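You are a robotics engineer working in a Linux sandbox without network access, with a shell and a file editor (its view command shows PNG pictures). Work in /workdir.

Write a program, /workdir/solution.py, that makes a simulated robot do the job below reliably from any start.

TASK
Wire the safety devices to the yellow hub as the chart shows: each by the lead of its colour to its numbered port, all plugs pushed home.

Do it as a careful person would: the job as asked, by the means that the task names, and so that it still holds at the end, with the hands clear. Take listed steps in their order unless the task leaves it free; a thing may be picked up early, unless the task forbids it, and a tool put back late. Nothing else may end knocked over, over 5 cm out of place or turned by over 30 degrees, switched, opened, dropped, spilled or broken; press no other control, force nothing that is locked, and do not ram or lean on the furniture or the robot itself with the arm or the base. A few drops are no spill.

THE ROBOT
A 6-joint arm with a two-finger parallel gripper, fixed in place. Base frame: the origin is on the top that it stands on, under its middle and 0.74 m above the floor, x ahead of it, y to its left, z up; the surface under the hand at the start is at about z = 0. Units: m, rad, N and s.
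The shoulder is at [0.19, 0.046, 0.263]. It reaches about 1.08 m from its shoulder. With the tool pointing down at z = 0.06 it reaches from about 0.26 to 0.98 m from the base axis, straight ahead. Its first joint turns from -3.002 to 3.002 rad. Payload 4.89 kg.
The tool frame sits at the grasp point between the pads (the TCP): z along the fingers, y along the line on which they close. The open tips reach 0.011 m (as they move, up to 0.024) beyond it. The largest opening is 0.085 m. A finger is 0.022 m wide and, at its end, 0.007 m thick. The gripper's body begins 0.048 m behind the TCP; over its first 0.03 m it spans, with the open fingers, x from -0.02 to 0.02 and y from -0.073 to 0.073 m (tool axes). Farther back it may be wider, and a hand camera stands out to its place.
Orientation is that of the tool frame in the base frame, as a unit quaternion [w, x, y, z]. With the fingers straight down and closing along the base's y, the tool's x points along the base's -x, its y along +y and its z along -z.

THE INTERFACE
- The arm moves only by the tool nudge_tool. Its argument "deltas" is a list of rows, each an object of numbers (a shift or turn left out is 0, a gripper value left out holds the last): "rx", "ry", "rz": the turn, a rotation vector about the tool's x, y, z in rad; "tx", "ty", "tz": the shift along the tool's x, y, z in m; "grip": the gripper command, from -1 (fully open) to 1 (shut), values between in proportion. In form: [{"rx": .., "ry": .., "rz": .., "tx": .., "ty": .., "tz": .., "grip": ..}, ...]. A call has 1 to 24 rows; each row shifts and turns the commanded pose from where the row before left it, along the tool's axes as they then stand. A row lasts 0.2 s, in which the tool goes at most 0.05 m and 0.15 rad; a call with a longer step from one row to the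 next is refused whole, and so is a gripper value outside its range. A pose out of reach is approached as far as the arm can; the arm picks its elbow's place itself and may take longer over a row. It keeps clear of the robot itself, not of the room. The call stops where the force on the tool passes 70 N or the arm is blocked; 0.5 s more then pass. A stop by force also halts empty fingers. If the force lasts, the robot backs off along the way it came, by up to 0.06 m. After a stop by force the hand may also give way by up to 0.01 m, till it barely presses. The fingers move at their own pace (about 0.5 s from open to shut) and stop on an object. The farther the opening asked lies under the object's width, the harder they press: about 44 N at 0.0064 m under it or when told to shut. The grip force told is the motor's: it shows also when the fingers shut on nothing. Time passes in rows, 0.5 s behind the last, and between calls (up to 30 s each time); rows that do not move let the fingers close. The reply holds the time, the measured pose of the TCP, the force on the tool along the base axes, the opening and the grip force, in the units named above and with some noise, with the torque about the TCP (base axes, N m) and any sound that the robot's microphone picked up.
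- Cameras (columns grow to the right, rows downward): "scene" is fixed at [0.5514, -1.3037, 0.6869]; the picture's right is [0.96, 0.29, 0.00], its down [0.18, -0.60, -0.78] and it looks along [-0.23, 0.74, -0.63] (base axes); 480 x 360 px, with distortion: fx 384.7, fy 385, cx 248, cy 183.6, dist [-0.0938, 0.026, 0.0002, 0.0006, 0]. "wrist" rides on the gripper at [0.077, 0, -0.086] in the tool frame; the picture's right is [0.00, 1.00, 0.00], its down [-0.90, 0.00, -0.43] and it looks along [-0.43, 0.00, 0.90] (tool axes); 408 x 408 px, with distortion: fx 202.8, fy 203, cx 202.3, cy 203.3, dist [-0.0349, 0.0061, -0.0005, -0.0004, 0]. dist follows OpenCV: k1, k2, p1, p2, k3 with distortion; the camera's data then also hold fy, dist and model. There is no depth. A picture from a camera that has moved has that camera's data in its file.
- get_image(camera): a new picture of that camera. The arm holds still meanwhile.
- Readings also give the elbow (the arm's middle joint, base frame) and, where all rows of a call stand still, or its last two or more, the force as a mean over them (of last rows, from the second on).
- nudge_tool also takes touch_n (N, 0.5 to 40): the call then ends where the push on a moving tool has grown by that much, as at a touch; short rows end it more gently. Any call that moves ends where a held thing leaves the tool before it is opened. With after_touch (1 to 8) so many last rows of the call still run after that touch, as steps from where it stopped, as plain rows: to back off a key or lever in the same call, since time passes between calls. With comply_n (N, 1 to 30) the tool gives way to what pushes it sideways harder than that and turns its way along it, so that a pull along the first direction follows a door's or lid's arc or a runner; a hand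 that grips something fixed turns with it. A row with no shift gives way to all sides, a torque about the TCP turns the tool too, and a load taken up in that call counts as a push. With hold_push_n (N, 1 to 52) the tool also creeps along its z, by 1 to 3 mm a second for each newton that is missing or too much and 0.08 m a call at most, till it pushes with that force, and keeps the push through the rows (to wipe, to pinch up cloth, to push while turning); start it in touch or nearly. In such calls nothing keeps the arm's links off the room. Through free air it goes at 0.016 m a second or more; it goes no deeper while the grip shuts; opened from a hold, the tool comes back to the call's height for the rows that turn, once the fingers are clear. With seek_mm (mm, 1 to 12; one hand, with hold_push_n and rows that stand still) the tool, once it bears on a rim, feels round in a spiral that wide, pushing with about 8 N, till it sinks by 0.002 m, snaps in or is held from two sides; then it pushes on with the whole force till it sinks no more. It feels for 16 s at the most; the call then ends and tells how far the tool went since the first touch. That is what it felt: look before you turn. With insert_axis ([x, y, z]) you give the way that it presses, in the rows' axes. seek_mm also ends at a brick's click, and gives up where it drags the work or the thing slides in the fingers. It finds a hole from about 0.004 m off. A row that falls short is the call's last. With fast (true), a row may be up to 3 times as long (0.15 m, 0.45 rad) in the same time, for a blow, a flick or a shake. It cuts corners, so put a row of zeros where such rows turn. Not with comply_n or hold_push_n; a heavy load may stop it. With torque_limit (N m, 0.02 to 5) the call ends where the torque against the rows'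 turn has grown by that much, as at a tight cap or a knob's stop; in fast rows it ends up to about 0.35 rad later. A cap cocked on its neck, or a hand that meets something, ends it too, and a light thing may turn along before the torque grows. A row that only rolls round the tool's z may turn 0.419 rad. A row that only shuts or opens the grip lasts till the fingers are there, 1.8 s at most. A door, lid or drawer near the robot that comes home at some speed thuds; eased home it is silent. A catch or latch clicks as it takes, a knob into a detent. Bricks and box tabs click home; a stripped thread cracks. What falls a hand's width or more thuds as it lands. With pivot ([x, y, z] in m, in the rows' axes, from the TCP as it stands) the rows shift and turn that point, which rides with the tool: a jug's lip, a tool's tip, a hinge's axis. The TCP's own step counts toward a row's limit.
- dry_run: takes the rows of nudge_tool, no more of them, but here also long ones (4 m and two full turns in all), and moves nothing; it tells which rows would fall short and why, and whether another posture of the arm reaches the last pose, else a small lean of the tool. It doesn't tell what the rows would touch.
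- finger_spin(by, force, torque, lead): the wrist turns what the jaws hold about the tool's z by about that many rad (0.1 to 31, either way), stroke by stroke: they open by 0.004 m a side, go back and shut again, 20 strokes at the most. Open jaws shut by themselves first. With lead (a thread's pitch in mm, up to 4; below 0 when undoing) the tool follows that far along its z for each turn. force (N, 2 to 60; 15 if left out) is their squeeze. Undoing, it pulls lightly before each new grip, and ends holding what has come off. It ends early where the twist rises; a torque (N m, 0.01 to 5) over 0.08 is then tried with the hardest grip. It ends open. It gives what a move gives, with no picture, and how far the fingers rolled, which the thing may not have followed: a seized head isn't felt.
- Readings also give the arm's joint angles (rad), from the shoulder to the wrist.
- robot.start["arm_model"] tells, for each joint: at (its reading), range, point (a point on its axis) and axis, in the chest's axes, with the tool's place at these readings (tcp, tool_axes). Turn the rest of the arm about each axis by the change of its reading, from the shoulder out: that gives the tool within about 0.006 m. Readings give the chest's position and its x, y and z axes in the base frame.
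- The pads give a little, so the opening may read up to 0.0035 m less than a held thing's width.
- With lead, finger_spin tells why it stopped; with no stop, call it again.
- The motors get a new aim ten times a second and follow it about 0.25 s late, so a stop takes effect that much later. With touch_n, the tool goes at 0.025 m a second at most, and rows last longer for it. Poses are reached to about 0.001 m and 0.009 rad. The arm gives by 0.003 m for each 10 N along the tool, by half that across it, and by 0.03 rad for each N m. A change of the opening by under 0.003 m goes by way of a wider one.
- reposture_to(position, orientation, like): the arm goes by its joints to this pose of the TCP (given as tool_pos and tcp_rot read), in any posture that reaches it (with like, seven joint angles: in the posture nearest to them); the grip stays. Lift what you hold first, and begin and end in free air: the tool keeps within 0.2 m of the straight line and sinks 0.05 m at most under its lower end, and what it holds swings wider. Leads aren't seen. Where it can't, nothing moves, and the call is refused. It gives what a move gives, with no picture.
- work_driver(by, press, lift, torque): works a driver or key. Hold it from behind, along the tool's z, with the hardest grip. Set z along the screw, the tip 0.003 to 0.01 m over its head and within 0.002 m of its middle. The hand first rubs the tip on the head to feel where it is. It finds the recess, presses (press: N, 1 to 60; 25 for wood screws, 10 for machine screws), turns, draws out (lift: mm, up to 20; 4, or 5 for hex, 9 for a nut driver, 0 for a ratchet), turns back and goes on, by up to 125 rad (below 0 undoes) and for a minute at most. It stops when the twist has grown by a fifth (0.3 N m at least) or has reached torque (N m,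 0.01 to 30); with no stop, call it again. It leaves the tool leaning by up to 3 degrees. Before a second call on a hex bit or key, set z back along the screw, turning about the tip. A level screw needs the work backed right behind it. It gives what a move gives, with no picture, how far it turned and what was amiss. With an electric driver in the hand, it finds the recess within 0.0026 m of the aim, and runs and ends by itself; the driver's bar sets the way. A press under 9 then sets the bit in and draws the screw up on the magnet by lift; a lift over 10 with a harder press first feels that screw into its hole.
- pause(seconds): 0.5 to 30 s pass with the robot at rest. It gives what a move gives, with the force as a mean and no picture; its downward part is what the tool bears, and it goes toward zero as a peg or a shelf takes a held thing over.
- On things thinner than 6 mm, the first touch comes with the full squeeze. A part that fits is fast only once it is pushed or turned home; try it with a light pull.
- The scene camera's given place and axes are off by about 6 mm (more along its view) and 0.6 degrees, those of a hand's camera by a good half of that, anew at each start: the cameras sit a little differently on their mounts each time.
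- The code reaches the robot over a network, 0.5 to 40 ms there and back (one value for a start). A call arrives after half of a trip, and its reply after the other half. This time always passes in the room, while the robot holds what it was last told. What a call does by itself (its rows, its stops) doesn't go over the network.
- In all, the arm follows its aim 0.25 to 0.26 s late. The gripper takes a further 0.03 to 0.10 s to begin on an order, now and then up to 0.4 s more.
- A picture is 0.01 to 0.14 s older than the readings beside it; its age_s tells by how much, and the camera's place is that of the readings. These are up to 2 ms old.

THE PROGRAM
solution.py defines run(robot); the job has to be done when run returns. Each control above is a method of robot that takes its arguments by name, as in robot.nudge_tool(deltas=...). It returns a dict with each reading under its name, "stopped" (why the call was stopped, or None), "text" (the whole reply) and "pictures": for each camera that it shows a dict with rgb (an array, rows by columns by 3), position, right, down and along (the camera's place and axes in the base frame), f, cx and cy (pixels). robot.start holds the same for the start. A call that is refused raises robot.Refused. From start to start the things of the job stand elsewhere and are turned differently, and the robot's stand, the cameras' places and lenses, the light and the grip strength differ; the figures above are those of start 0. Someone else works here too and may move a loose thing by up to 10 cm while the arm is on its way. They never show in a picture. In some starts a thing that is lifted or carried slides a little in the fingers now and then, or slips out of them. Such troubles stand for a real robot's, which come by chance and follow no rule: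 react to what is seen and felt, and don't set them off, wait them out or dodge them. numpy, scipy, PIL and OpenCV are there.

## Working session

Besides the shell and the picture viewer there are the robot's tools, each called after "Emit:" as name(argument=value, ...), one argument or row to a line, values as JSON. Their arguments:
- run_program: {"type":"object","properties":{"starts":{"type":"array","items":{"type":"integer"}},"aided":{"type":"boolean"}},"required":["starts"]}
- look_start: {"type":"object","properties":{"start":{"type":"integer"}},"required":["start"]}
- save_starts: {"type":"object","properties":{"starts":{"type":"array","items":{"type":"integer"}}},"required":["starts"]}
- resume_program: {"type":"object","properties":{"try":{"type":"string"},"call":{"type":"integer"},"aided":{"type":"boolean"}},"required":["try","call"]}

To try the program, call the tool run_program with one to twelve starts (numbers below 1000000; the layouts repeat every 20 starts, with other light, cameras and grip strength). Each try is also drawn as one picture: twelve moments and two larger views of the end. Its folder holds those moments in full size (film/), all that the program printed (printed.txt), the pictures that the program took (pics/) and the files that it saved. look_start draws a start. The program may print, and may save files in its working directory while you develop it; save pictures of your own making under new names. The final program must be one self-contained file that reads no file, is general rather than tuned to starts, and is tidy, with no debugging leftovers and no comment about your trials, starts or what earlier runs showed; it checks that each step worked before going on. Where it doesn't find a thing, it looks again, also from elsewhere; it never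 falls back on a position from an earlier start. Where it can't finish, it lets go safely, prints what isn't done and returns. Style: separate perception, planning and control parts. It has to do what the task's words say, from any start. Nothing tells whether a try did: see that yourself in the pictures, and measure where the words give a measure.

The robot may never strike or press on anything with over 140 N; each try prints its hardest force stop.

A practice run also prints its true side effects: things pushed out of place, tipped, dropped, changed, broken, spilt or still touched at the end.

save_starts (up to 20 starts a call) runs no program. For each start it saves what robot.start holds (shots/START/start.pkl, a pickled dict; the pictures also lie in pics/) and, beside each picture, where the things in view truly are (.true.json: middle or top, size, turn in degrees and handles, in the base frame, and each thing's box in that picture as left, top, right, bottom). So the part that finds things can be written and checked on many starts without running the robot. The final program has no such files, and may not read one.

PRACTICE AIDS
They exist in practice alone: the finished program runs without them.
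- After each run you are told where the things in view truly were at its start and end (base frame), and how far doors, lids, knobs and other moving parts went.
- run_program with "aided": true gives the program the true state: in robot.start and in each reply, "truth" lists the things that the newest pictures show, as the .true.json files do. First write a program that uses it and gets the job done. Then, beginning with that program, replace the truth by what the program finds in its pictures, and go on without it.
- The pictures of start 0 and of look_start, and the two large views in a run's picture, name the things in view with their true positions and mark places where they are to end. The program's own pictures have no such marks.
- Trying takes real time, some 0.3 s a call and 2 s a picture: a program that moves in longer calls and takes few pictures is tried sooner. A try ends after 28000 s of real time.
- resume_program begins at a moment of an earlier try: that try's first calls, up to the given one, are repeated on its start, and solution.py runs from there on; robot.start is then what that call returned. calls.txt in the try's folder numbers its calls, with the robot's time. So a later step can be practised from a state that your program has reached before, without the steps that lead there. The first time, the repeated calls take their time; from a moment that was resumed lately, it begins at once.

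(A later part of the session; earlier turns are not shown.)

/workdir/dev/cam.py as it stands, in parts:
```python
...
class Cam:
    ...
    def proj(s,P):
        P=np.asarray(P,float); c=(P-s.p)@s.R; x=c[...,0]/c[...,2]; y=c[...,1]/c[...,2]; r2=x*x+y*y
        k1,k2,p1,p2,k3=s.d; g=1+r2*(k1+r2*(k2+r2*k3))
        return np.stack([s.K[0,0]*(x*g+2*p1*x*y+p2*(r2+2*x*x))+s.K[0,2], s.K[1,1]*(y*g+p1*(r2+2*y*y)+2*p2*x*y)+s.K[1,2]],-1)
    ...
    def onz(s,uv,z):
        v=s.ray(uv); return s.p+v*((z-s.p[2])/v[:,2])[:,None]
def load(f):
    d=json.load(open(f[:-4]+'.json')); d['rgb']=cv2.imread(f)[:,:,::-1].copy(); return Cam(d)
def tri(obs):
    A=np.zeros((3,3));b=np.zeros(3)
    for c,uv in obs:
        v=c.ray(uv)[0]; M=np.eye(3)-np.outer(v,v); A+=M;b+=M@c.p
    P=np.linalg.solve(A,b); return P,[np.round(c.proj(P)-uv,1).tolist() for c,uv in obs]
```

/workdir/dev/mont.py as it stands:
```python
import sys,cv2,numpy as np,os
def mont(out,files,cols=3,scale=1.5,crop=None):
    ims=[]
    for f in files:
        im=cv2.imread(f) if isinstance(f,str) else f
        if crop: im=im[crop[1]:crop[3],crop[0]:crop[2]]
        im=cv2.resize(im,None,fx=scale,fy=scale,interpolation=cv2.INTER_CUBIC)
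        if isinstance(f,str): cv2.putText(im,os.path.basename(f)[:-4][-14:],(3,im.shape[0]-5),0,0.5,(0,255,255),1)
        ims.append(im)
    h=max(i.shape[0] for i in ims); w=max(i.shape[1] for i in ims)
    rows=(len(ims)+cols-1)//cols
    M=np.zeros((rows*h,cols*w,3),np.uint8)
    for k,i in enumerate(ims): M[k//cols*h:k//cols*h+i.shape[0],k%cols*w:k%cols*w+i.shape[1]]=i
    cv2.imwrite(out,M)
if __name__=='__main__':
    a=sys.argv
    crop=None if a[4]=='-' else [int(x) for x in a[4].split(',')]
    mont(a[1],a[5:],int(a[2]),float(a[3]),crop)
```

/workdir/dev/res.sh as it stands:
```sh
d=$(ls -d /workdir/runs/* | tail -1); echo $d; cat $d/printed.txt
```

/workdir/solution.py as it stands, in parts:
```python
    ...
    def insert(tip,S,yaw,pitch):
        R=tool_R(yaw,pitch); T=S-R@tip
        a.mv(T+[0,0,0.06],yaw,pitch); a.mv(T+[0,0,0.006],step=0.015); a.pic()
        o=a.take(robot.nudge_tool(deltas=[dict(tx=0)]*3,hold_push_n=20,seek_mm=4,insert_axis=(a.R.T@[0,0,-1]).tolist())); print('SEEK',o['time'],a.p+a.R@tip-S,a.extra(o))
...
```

```bash
cd /workdir; sh dev/res.sh | grep -E "SEEK|STOP|UNRE|name|heard|grip 0 |Err" | cut -c1-260; python3 dev/mont.py tmp/a.png 6 1.5 150,60,360,280 $(ls runs/008*/pics/*scene.png | tail -n +2);  python3 dev/mont.py tmp/b.png 6 0.8 0,0,408,330 $(ls runs/008*/pics/*wrist.png | tail -n +2)
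```

```text
grip 0 0.0145 43.8
SEEK 23.0 [-0.0006  0.0028 -0.0124] ['the tool went since the first touch: [0.0011, 0.001, -0.0121', 'heard: snap', 'stopped in row 3: it sank and bears again, or is held from t']
grip 0 0.0143 43.7
mv [ 0.2953 -0.53    0.0897] err [-1.2 -0.3 -0.8] [-0.005  0.002  0.008] F [-0.2, 0.5, -0.5] t 31.7 op 0.0143 ['heard: pop']
SEEK 40.3 [ 0.0004 -0.0014 -0.0123] ['the tool went since the first touch: [0.0002, -0.0001, -0.00', 'heard: snap', 'stopped in row 3: it sank and bears again, or is held from t']
{'name': 'white plug', 'centre': [0.242, -0.568, 0.024], 'size': [0.014, 0.014, 0.053], 'yaw': 37.0, 'tilt': 62, 'foot_top_z': [0.003, 0.045]}
grip 0 0.0151 44.3
SEEK 77.3 [-0.0012  0.0035 -0.0016] ['the tool went since the first touch: [-0.001, 0.0038, -0.002']
grip 0 0.0144 43.7
SEEK 105.6 [-0.0009  0.0008 -0.0128] ['the tool went since the first touch: [0.0011, 0.0, -0.0066]', 'heard: snap', 'stopped in row 3: it sank and bears again, or is held from t']
grip 0 0.0143 43.7
mv [ 0.2934 -0.4893  0.0906] err [ 0.2  0.4 -0.4] [-0.004  0.002 -0.004] F [-0.3, -0.3, -0.4] t 114.3 op 0.0138 ['heard: pop']
SEEK 123.2 [ 0.0004  0.0013 -0.0123] ['the tool went since the first touch: [0.0002, 0.0009, -0.011', 'heard: snap', 'stopped in row 3: it sank and bears again, or is held from t']
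{'name': 'green plug', 'centre': [0.246, -0.42, 0.021], 'size': [0.014, 0.014, 0.053], 'yaw': 136.0, 'tilt': 71, 'foot_top_z': [0.002, 0.039]}
grip 0 0.0146 43.6
SEEK 158.6 [ 0.0077 -0.0004 -0.0054] ['the tool went since the first touch: [0.0091, -0.0021, -0.00', 'stopped in row 3: it sank and bears again, or is held from t']
```

View /workdir/tmp/a.png

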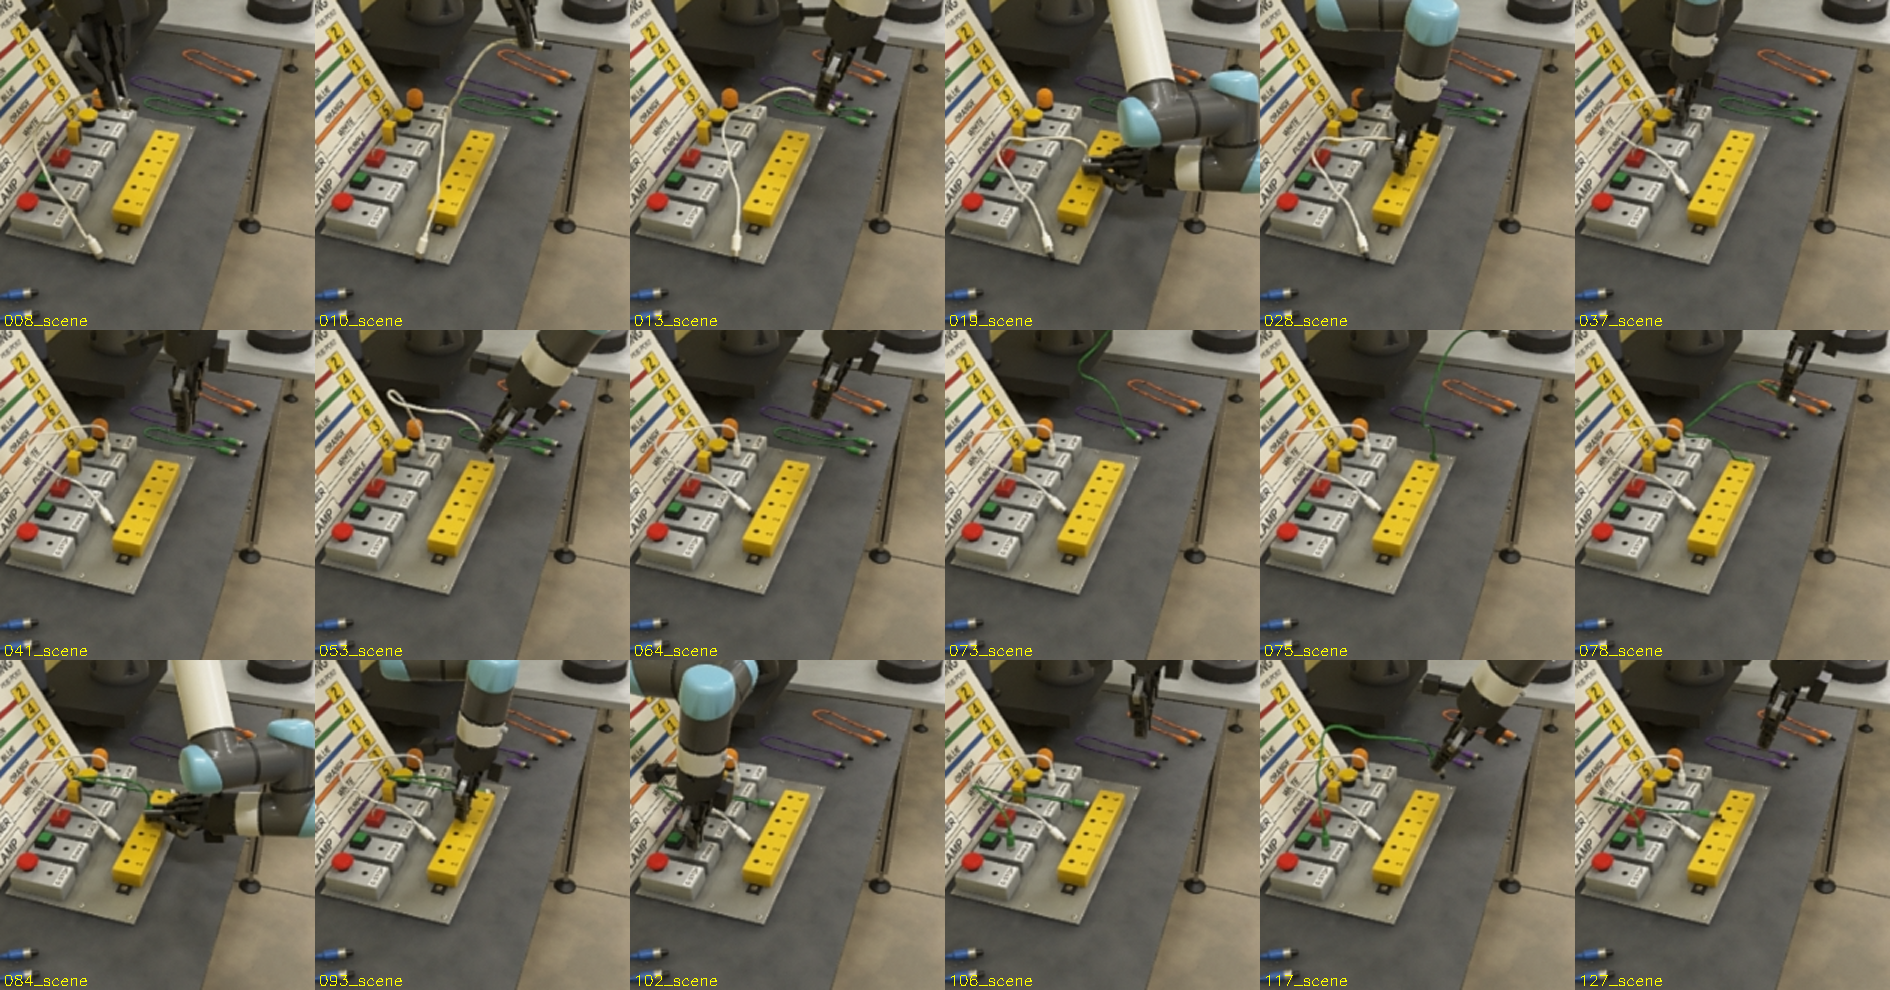

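View /workdir/tmp/b.png

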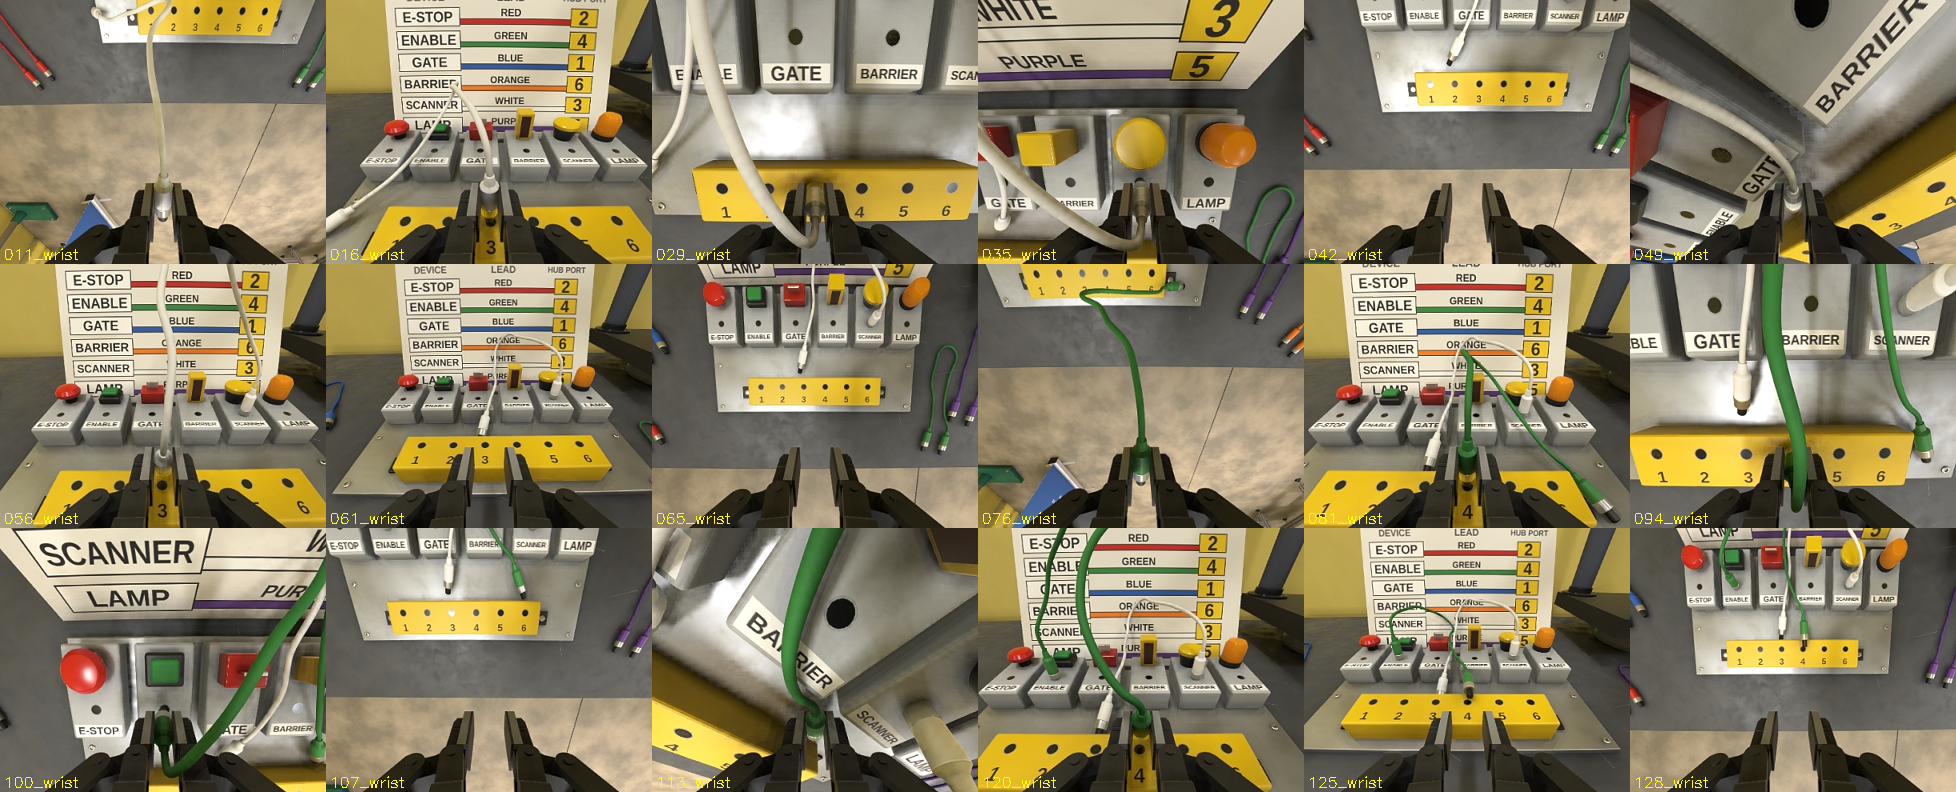

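```bash
cd /workdir; cat > tmp/t.py <<'EOF'
import sys,pickle,glob,time; sys.path.insert(0,'dev')
from cam import *; from mont import mont
def plane(c,o,e1,e2,r1,r2,res):
    U,V=np.meshgrid(np.arange(r1[0],r1[1],res),np.arange(r2[0],r2[1],res))
    P=np.array(o)+U[...,None]*e1+V[...,None]*e2; uv=c.proj(P).astype(np.float32)
    return cv2.remap(c.rgb,uv[...,0],uv[...,1],cv2.INTER_CUBIC)[:,:,::-1].copy()
ims=[]
for f,ctr,y in [('runs/003_start0/pics/019_wrist.png',(0.386,-0.858,0.007),28),('runs/003_start0/pics/019_wrist.png',(0.372,-0.766,0.007),-9),('runs/004_start0/pics/033_wrist.png',(0.378,-0.725,0.007),-9),('runs/004_start0/pics/037_wrist.png',(0.386,-0.858,0.007),28),('runs/003_start0/pics/021_wrist.png',(0.386,-0.858,0.007),28),('runs/003_start0/pics/021_wrist.png',(0.372,-0.766,0.007),-9)]:
    c=load(f); a=np.array([np.cos(np.radians(y)),np.sin(np.radians(y)),0]); v=c.p-ctr; v/=np.linalg.norm(v); b=np.cross(a,v); b/=np.linalg.norm(b)
    im=plane(c,ctr,a,b,(-0.04,0.035),(-0.015,0.015),0.0001)
    for k in range(0,750,50): cv2.line(im,(k,0),(k,25 if k%100==0 else 12),(0,255,255),1)
    for k in range(0,300,50): cv2.line(im,(0,k),(20,k),(0,255,255),1)
    cv2.putText(im,'c=%.2f'%(a@v),(30,290),0,0.7,(255,255,0),2); ims.append(im)
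mont('tmp/a.png',ims,2,1)
fs=['runs/003_start0/pics/015_wrist.png','runs/005_start0/pics/050_wrist.png','runs/005_start0/pics/052_wrist.png','runs/005_start0/pics/025_wrist.png']
C=[load(f) for f in fs]
TL=[(91.8,78.5),(100/1.1,(499-449)/1.1),((573-449)/1.1,(559-449)/1.1),(85/1.1,52/1.1)]
TR=[(306.5,78.5),(323/1.1,(499-449)/1.1),((757-449)/1.1,(560-449)/1.1),(335/1.1,51/1.1)]
s=load('runs/003_start0/pics/000_scene.png')
print(tri([(c,np.array(u)) for c,u in zip(C,TL)]+[(s,np.array([77,120.]))])); print(tri([(c,np.array(u)) for c,u in zip(C,TR)]+[(s,np.array([158,50.]))]))
print(s.onz([152,214],0.0))
EOF
python3 tmp/t.py; grep -ho '"name": "wiring chart[^}]*}' shots/*/pics/*.true.json | head -3
```

```text
(array([-0.03512459, -0.70655592,  0.26287002]), [[-0.0, 1.7], [0.9, -2.3], [0.9, 0.6], [-1.1, -2.9], [-0.6, 2.0]])
(array([-0.05163381, -0.29550309,  0.26719894]), [[1.8, -0.8], [2.0, -2.0], [-0.6, -2.2], [3.3, -2.1], [-2.0, 4.7]])
[[ 0.10013053 -0.68615739  0.        ]]
```

View /workdir/tmp/a.png

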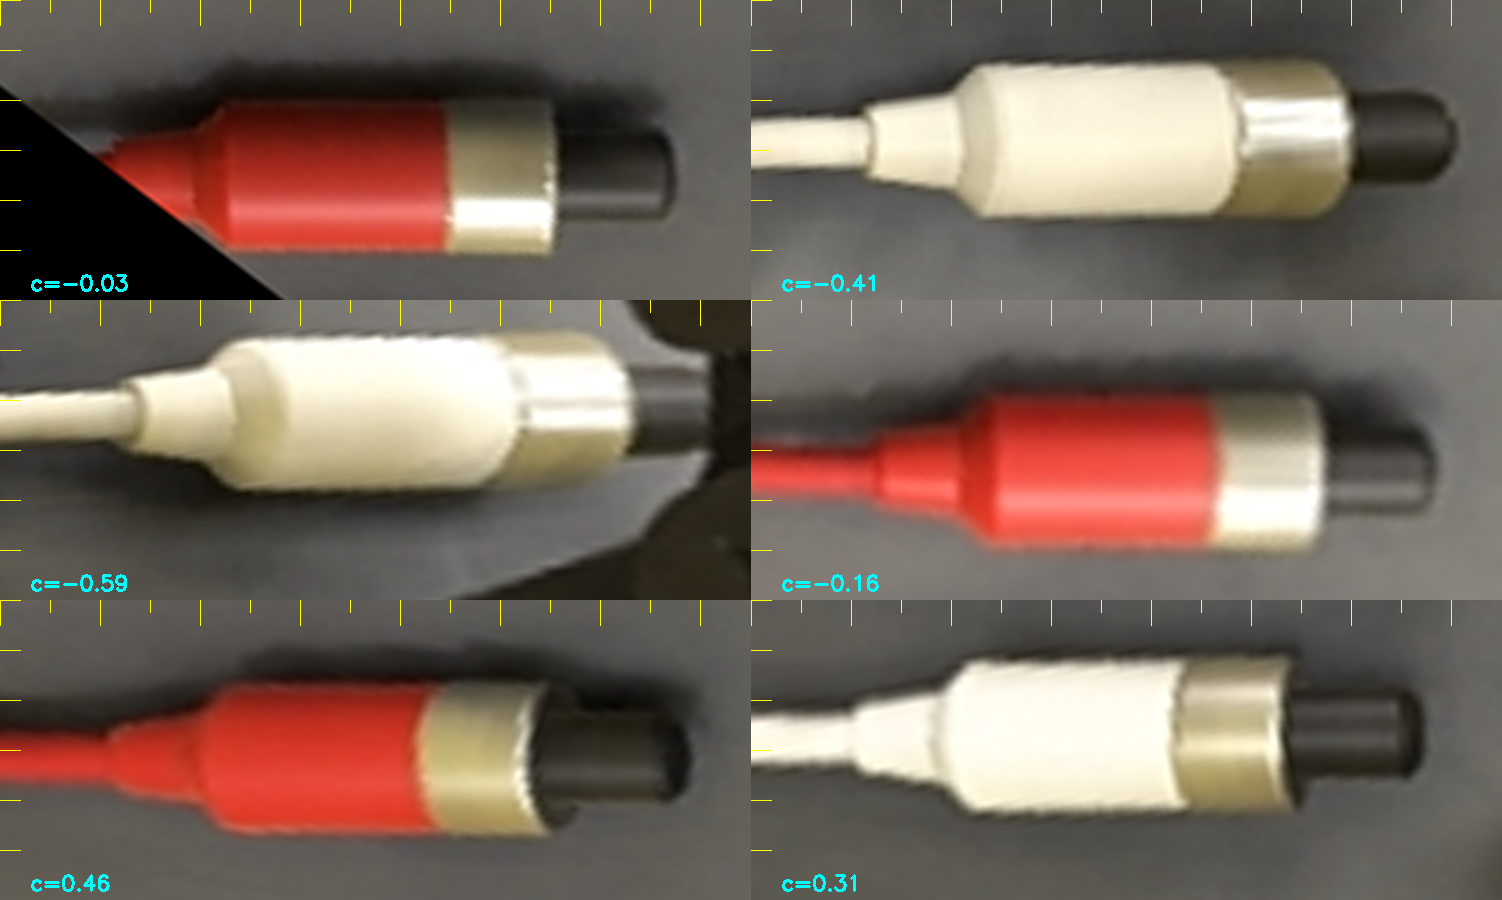

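```bash
cd /workdir; ls; ls dev runs tmp 2>/dev/null; cat dev/base.py dev/arm.py dev/kin.py dev/cam.py dev/mont.py dev/res.sh
```

```text
dev
pics
runs
shots
solution.py
start0
tmp
dev:
__pycache__
arm.py
base.py
cam.py
kin.py
mont.py
res.sh

runs:
002_start0
003_start0
004_start0
005_start0
006_start7
007_start0
008_start0

tmp:
a.png
b.png
m0.png
m1.png
m2.png
t.py
import numpy as np, cv2, pickle, time
from scipy.spatial.transform import Rotation as Rot

def quat_to_R(q):
    return Rot.from_quat([q[1],q[2],q[3],q[0]]).as_matrix()
def unit(v):
    v=np.asarray(v,float); return v/np.linalg.norm(v)
def tool_R(yaw,pitch):
    """camera side (tool x) faces azimuth yaw; pitch>0 swings tool z toward that azimuth"""
    h=np.array([np.cos(yaw),np.sin(yaw),0.]); d=np.array([0,0,-1.])
    z=d*np.cos(pitch)+h*np.sin(pitch); x=h*np.cos(pitch)-d*np.sin(pitch)
    return np.column_stack([x,np.cross(z,x),z])
class Arm:
    def __init__(s,robot):
        s.r=robot; s.take(robot.start); s.n=0
    def take(s,o):
        s.o=o; s.p=np.array(o['tool_pos']); s.R=quat_to_R(o['tcp_rot']); return o
    def rows(s,p,R,p0=None,R0=None,step=0.045,ang=0.14):
        p0=s.p if p0 is None else p0; R0=s.R if R0 is None else R0
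        rv=Rot.from_matrix(R0.T@R).as_rotvec(); d=np.asarray(p)-p0
        n=max(1,int(np.ceil(max(np.linalg.norm(d)/step,np.linalg.norm(rv)/ang))))
        out=[]; Rc=R0
        for i in range(n):
            t=Rc.T@d/n; w=rv/n
            out.append(dict(tx=t[0],ty=t[1],tz=t[2],rx=w[0],ry=w[1],rz=w[2]))
            Rc=Rc@Rot.from_rotvec(w).as_matrix()
        return [{k:float(v) for k,v in r.items()} for r in out]
    def go(s,p,R=None,step=0.045,ang=0.14,**kw):
        R=s.R if R is None else R
        rows=s.rows(p,R,step=step,ang=ang)
        for i in range(0,len(rows),24):
            o=s.take(s.r.nudge_tool(deltas=rows[i:i+24],**kw))
            if o['stopped']: print('STOP',o['stopped']); break
        print('go',np.round(p,4),'err',np.round((s.p-p)*1000,1),np.round(Rot.from_matrix(R.T@s.R).as_rotvec(),3),'F',o['wrist_force'],'t',o['time'],o['joint angles'],list(o.get('pictures',{})))
        return o
    def grip(s,w):
        o=s.take(s.r.nudge_tool(deltas=[dict(grip=float(np.clip(1-2*w/0.085,-1,1)))]))
        print('grip',w,o['opening'],o['grasp_force']); return o
    def pic(s,cam='wrist',name=None):
        o=s.r.get_image(camera=cam); o["tool"]=(s.p,s.R)
        s.n+=1
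        with open(f'{name or s.n}.pkl','wb') as f: pickle.dump(o,f)
        return o
from base import *
from kin import ik
np.set_printoptions(precision=4,suppress=True,linewidth=200)
class A2(Arm):
    def __init__(s,robot):
        super().__init__(robot)
        y=s.R[:,1]; s.yaw=np.arctan2(y[0],-y[1]); q=s.o['joint angles']
        want=q[0]+np.pi-q[6]; s.yaw+=2*np.pi*np.round((want-s.yaw)/2/np.pi)
        h=np.array([np.cos(s.yaw),np.sin(s.yaw),0]); s.pitch=np.arctan2(s.R[:,2]@h,-s.R[2,2])
    def mv(s,p,yaw=None,pitch=None,step=0.04,ang=0.13,still=1,**kw):
        p=np.array(p,float); yaw=s.yaw if yaw is None else yaw; pitch=s.pitch if pitch is None else pitch
        n=max(1,int(np.ceil(max(np.linalg.norm(p-s.p)/step,np.hypot(yaw-s.yaw,pitch-s.pitch)/ang))))
        rows=[]; p0,R0=s.p,s.R
        for i in range(1,n+1):
            t=i/n; pi=s.p+(p-s.p)*t; Ri=tool_R(s.yaw+(yaw-s.yaw)*t,s.pitch+(pitch-s.pitch)*t)
            if ik(pi,Ri) is None: print('UNREACH',pi)
            rows+=s.rows(pi,Ri,p0,R0,step=0.049,ang=0.149); p0,R0=pi,Ri
        rows+=[dict(tx=0.0)]*still
        for i in range(0,len(rows),24):
            o=s.take(s.r.nudge_tool(deltas=rows[i:i+24],**kw))
            if o['stopped']: print('STOP',o['stopped'][:80]); break
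        s.yaw,s.pitch=yaw,pitch
        print('mv',p,'err',np.round((s.p-p)*1000,1),np.round(Rot.from_matrix(R0.T@s.R).as_rotvec(),3),'F',o['wrist_force'],'t',o['time'],'op',o['opening'], s.extra(o))
        return o
    def extra(s,o):
        known=('time','tool_pos','tcp_rot','wrist_force','torque','opening','grasp_force','joint angles','elbow','joints allow','chest','mean force')
        return [l for l in o['text'].split('\n') if not l.startswith(known)]
    def fine(s,p,tol=0.0004):
        for i in range(4):
            if np.linalg.norm(s.p-p)<tol: break
            s.mv(p,step=0.01)
import numpy as np
B=np.array([0.06,0,0.263]); A2,A3,D4,D5,D6=0.425,0.392,0.134,0.1,0.242
def ik(p,R):
    z=R[:,2]; W=p-D6*z-B; r=np.hypot(W[0],W[1])
    if r<D4: return None
    q1=np.arctan2(W[1],W[0])-np.arcsin(D4/r)
    er=np.array([np.cos(q1),np.sin(q1),0]); et=np.array([-er[1],er[0],0])
    n=np.cross(z,et); n/=np.linalg.norm(n)
    w=W-D5*n; x,h=w@er,w[2]; d=np.hypot(x,h)
    c=(d*d-A2*A2-A3*A3)/(2*A2*A3)
    if c>1: return None
    q4=np.arccos(c); q2=np.arctan2(x,h)-np.arctan2(A3*np.sin(q4),A2+A3*c)
    q5=q2+q4+np.arctan2(n[2],n@er)
    q6=np.arccos(z@et)
    q7=np.arctan2((n@R[:,1]),-(n@R[:,0]))
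    return np.array([q1,q2,q4,q5,q6,q7])
import numpy as np, cv2, json
class Cam:
    def __init__(s,d):
        s.p=np.array(d['position'],float); R=np.column_stack([d['right'],d['down'],d['along']])
        u,_,vt=np.linalg.svd(R); s.R=u@vt
        s.K=np.array([[d['f'],0,d['cx']],[0,d.get('fy',d['f']),d['cy']],[0,0,1]]); s.d=np.array(d['dist'],float); s.rgb=d.get('rgb')
    def proj(s,P):
        P=np.asarray(P,float); c=(P-s.p)@s.R; x=c[...,0]/c[...,2]; y=c[...,1]/c[...,2]; r2=x*x+y*y
        k1,k2,p1,p2,k3=s.d; g=1+r2*(k1+r2*(k2+r2*k3))
        return np.stack([s.K[0,0]*(x*g+2*p1*x*y+p2*(r2+2*x*x))+s.K[0,2], s.K[1,1]*(y*g+p1*(r2+2*y*y)+2*p2*x*y)+s.K[1,2]],-1)
    def ray(s,uv):
        n=cv2.undistortPoints(np.asarray(uv,float).reshape(-1,1,2),s.K,s.d).reshape(-1,2)
        v=np.c_[n,np.ones(len(n))]@s.R.T; return v/np.linalg.norm(v,axis=1)[:,None]
    def onz(s,uv,z):
        v=s.ray(uv); return s.p+v*((z-s.p[2])/v[:,2])[:,None]
def load(f):
    d=json.load(open(f[:-4]+'.json')); d['rgb']=cv2.imread(f)[:,:,::-1].copy(); return Cam(d)
def tri(obs):
    A=np.zeros((3,3));b=np.zeros(3)
    for c,uv in obs:
        v=c.ray(uv)[0]; M=np.eye(3)-np.outer(v,v); A+=M;b+=M@c.p
    P=np.linalg.solve(A,b); return P,[np.round(c.proj(P)-uv,1).tolist() for c,uv in obs]
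import sys,cv2,numpy as np,os
def mont(out,files,cols=3,scale=1.5,crop=None):
    ims=[]
    for f in files:
        im=cv2.imread(f) if isinstance(f,str) else f
        if crop: im=im[crop[1]:crop[3],crop[0]:crop[2]]
        im=cv2.resize(im,None,fx=scale,fy=scale,interpolation=cv2.INTER_CUBIC)
        if isinstance(f,str): cv2.putText(im,os.path.basename(f)[:-4][-14:],(3,im.shape[0]-5),0,0.5,(0,255,255),1)
        ims.append(im)
    h=max(i.shape[0] for i in ims); w=max(i.shape[1] for i in ims)
    rows=(len(ims)+cols-1)//cols
    M=np.zeros((rows*h,cols*w,3),np.uint8)
    for k,i in enumerate(ims): M[k//cols*h:k//cols*h+i.shape[0],k%cols*w:k%cols*w+i.shape[1]]=i
    cv2.imwrite(out,M)
if __name__=='__main__':
    a=sys.argv
    crop=None if a[4]=='-' else [int(x) for x in a[4].split(',')]
    mont(a[1],a[5:],int(a[2]),float(a[3]),crop)
d=$(ls -d /workdir/runs/* | tail -1); echo $d; cat $d/printed.txt
```

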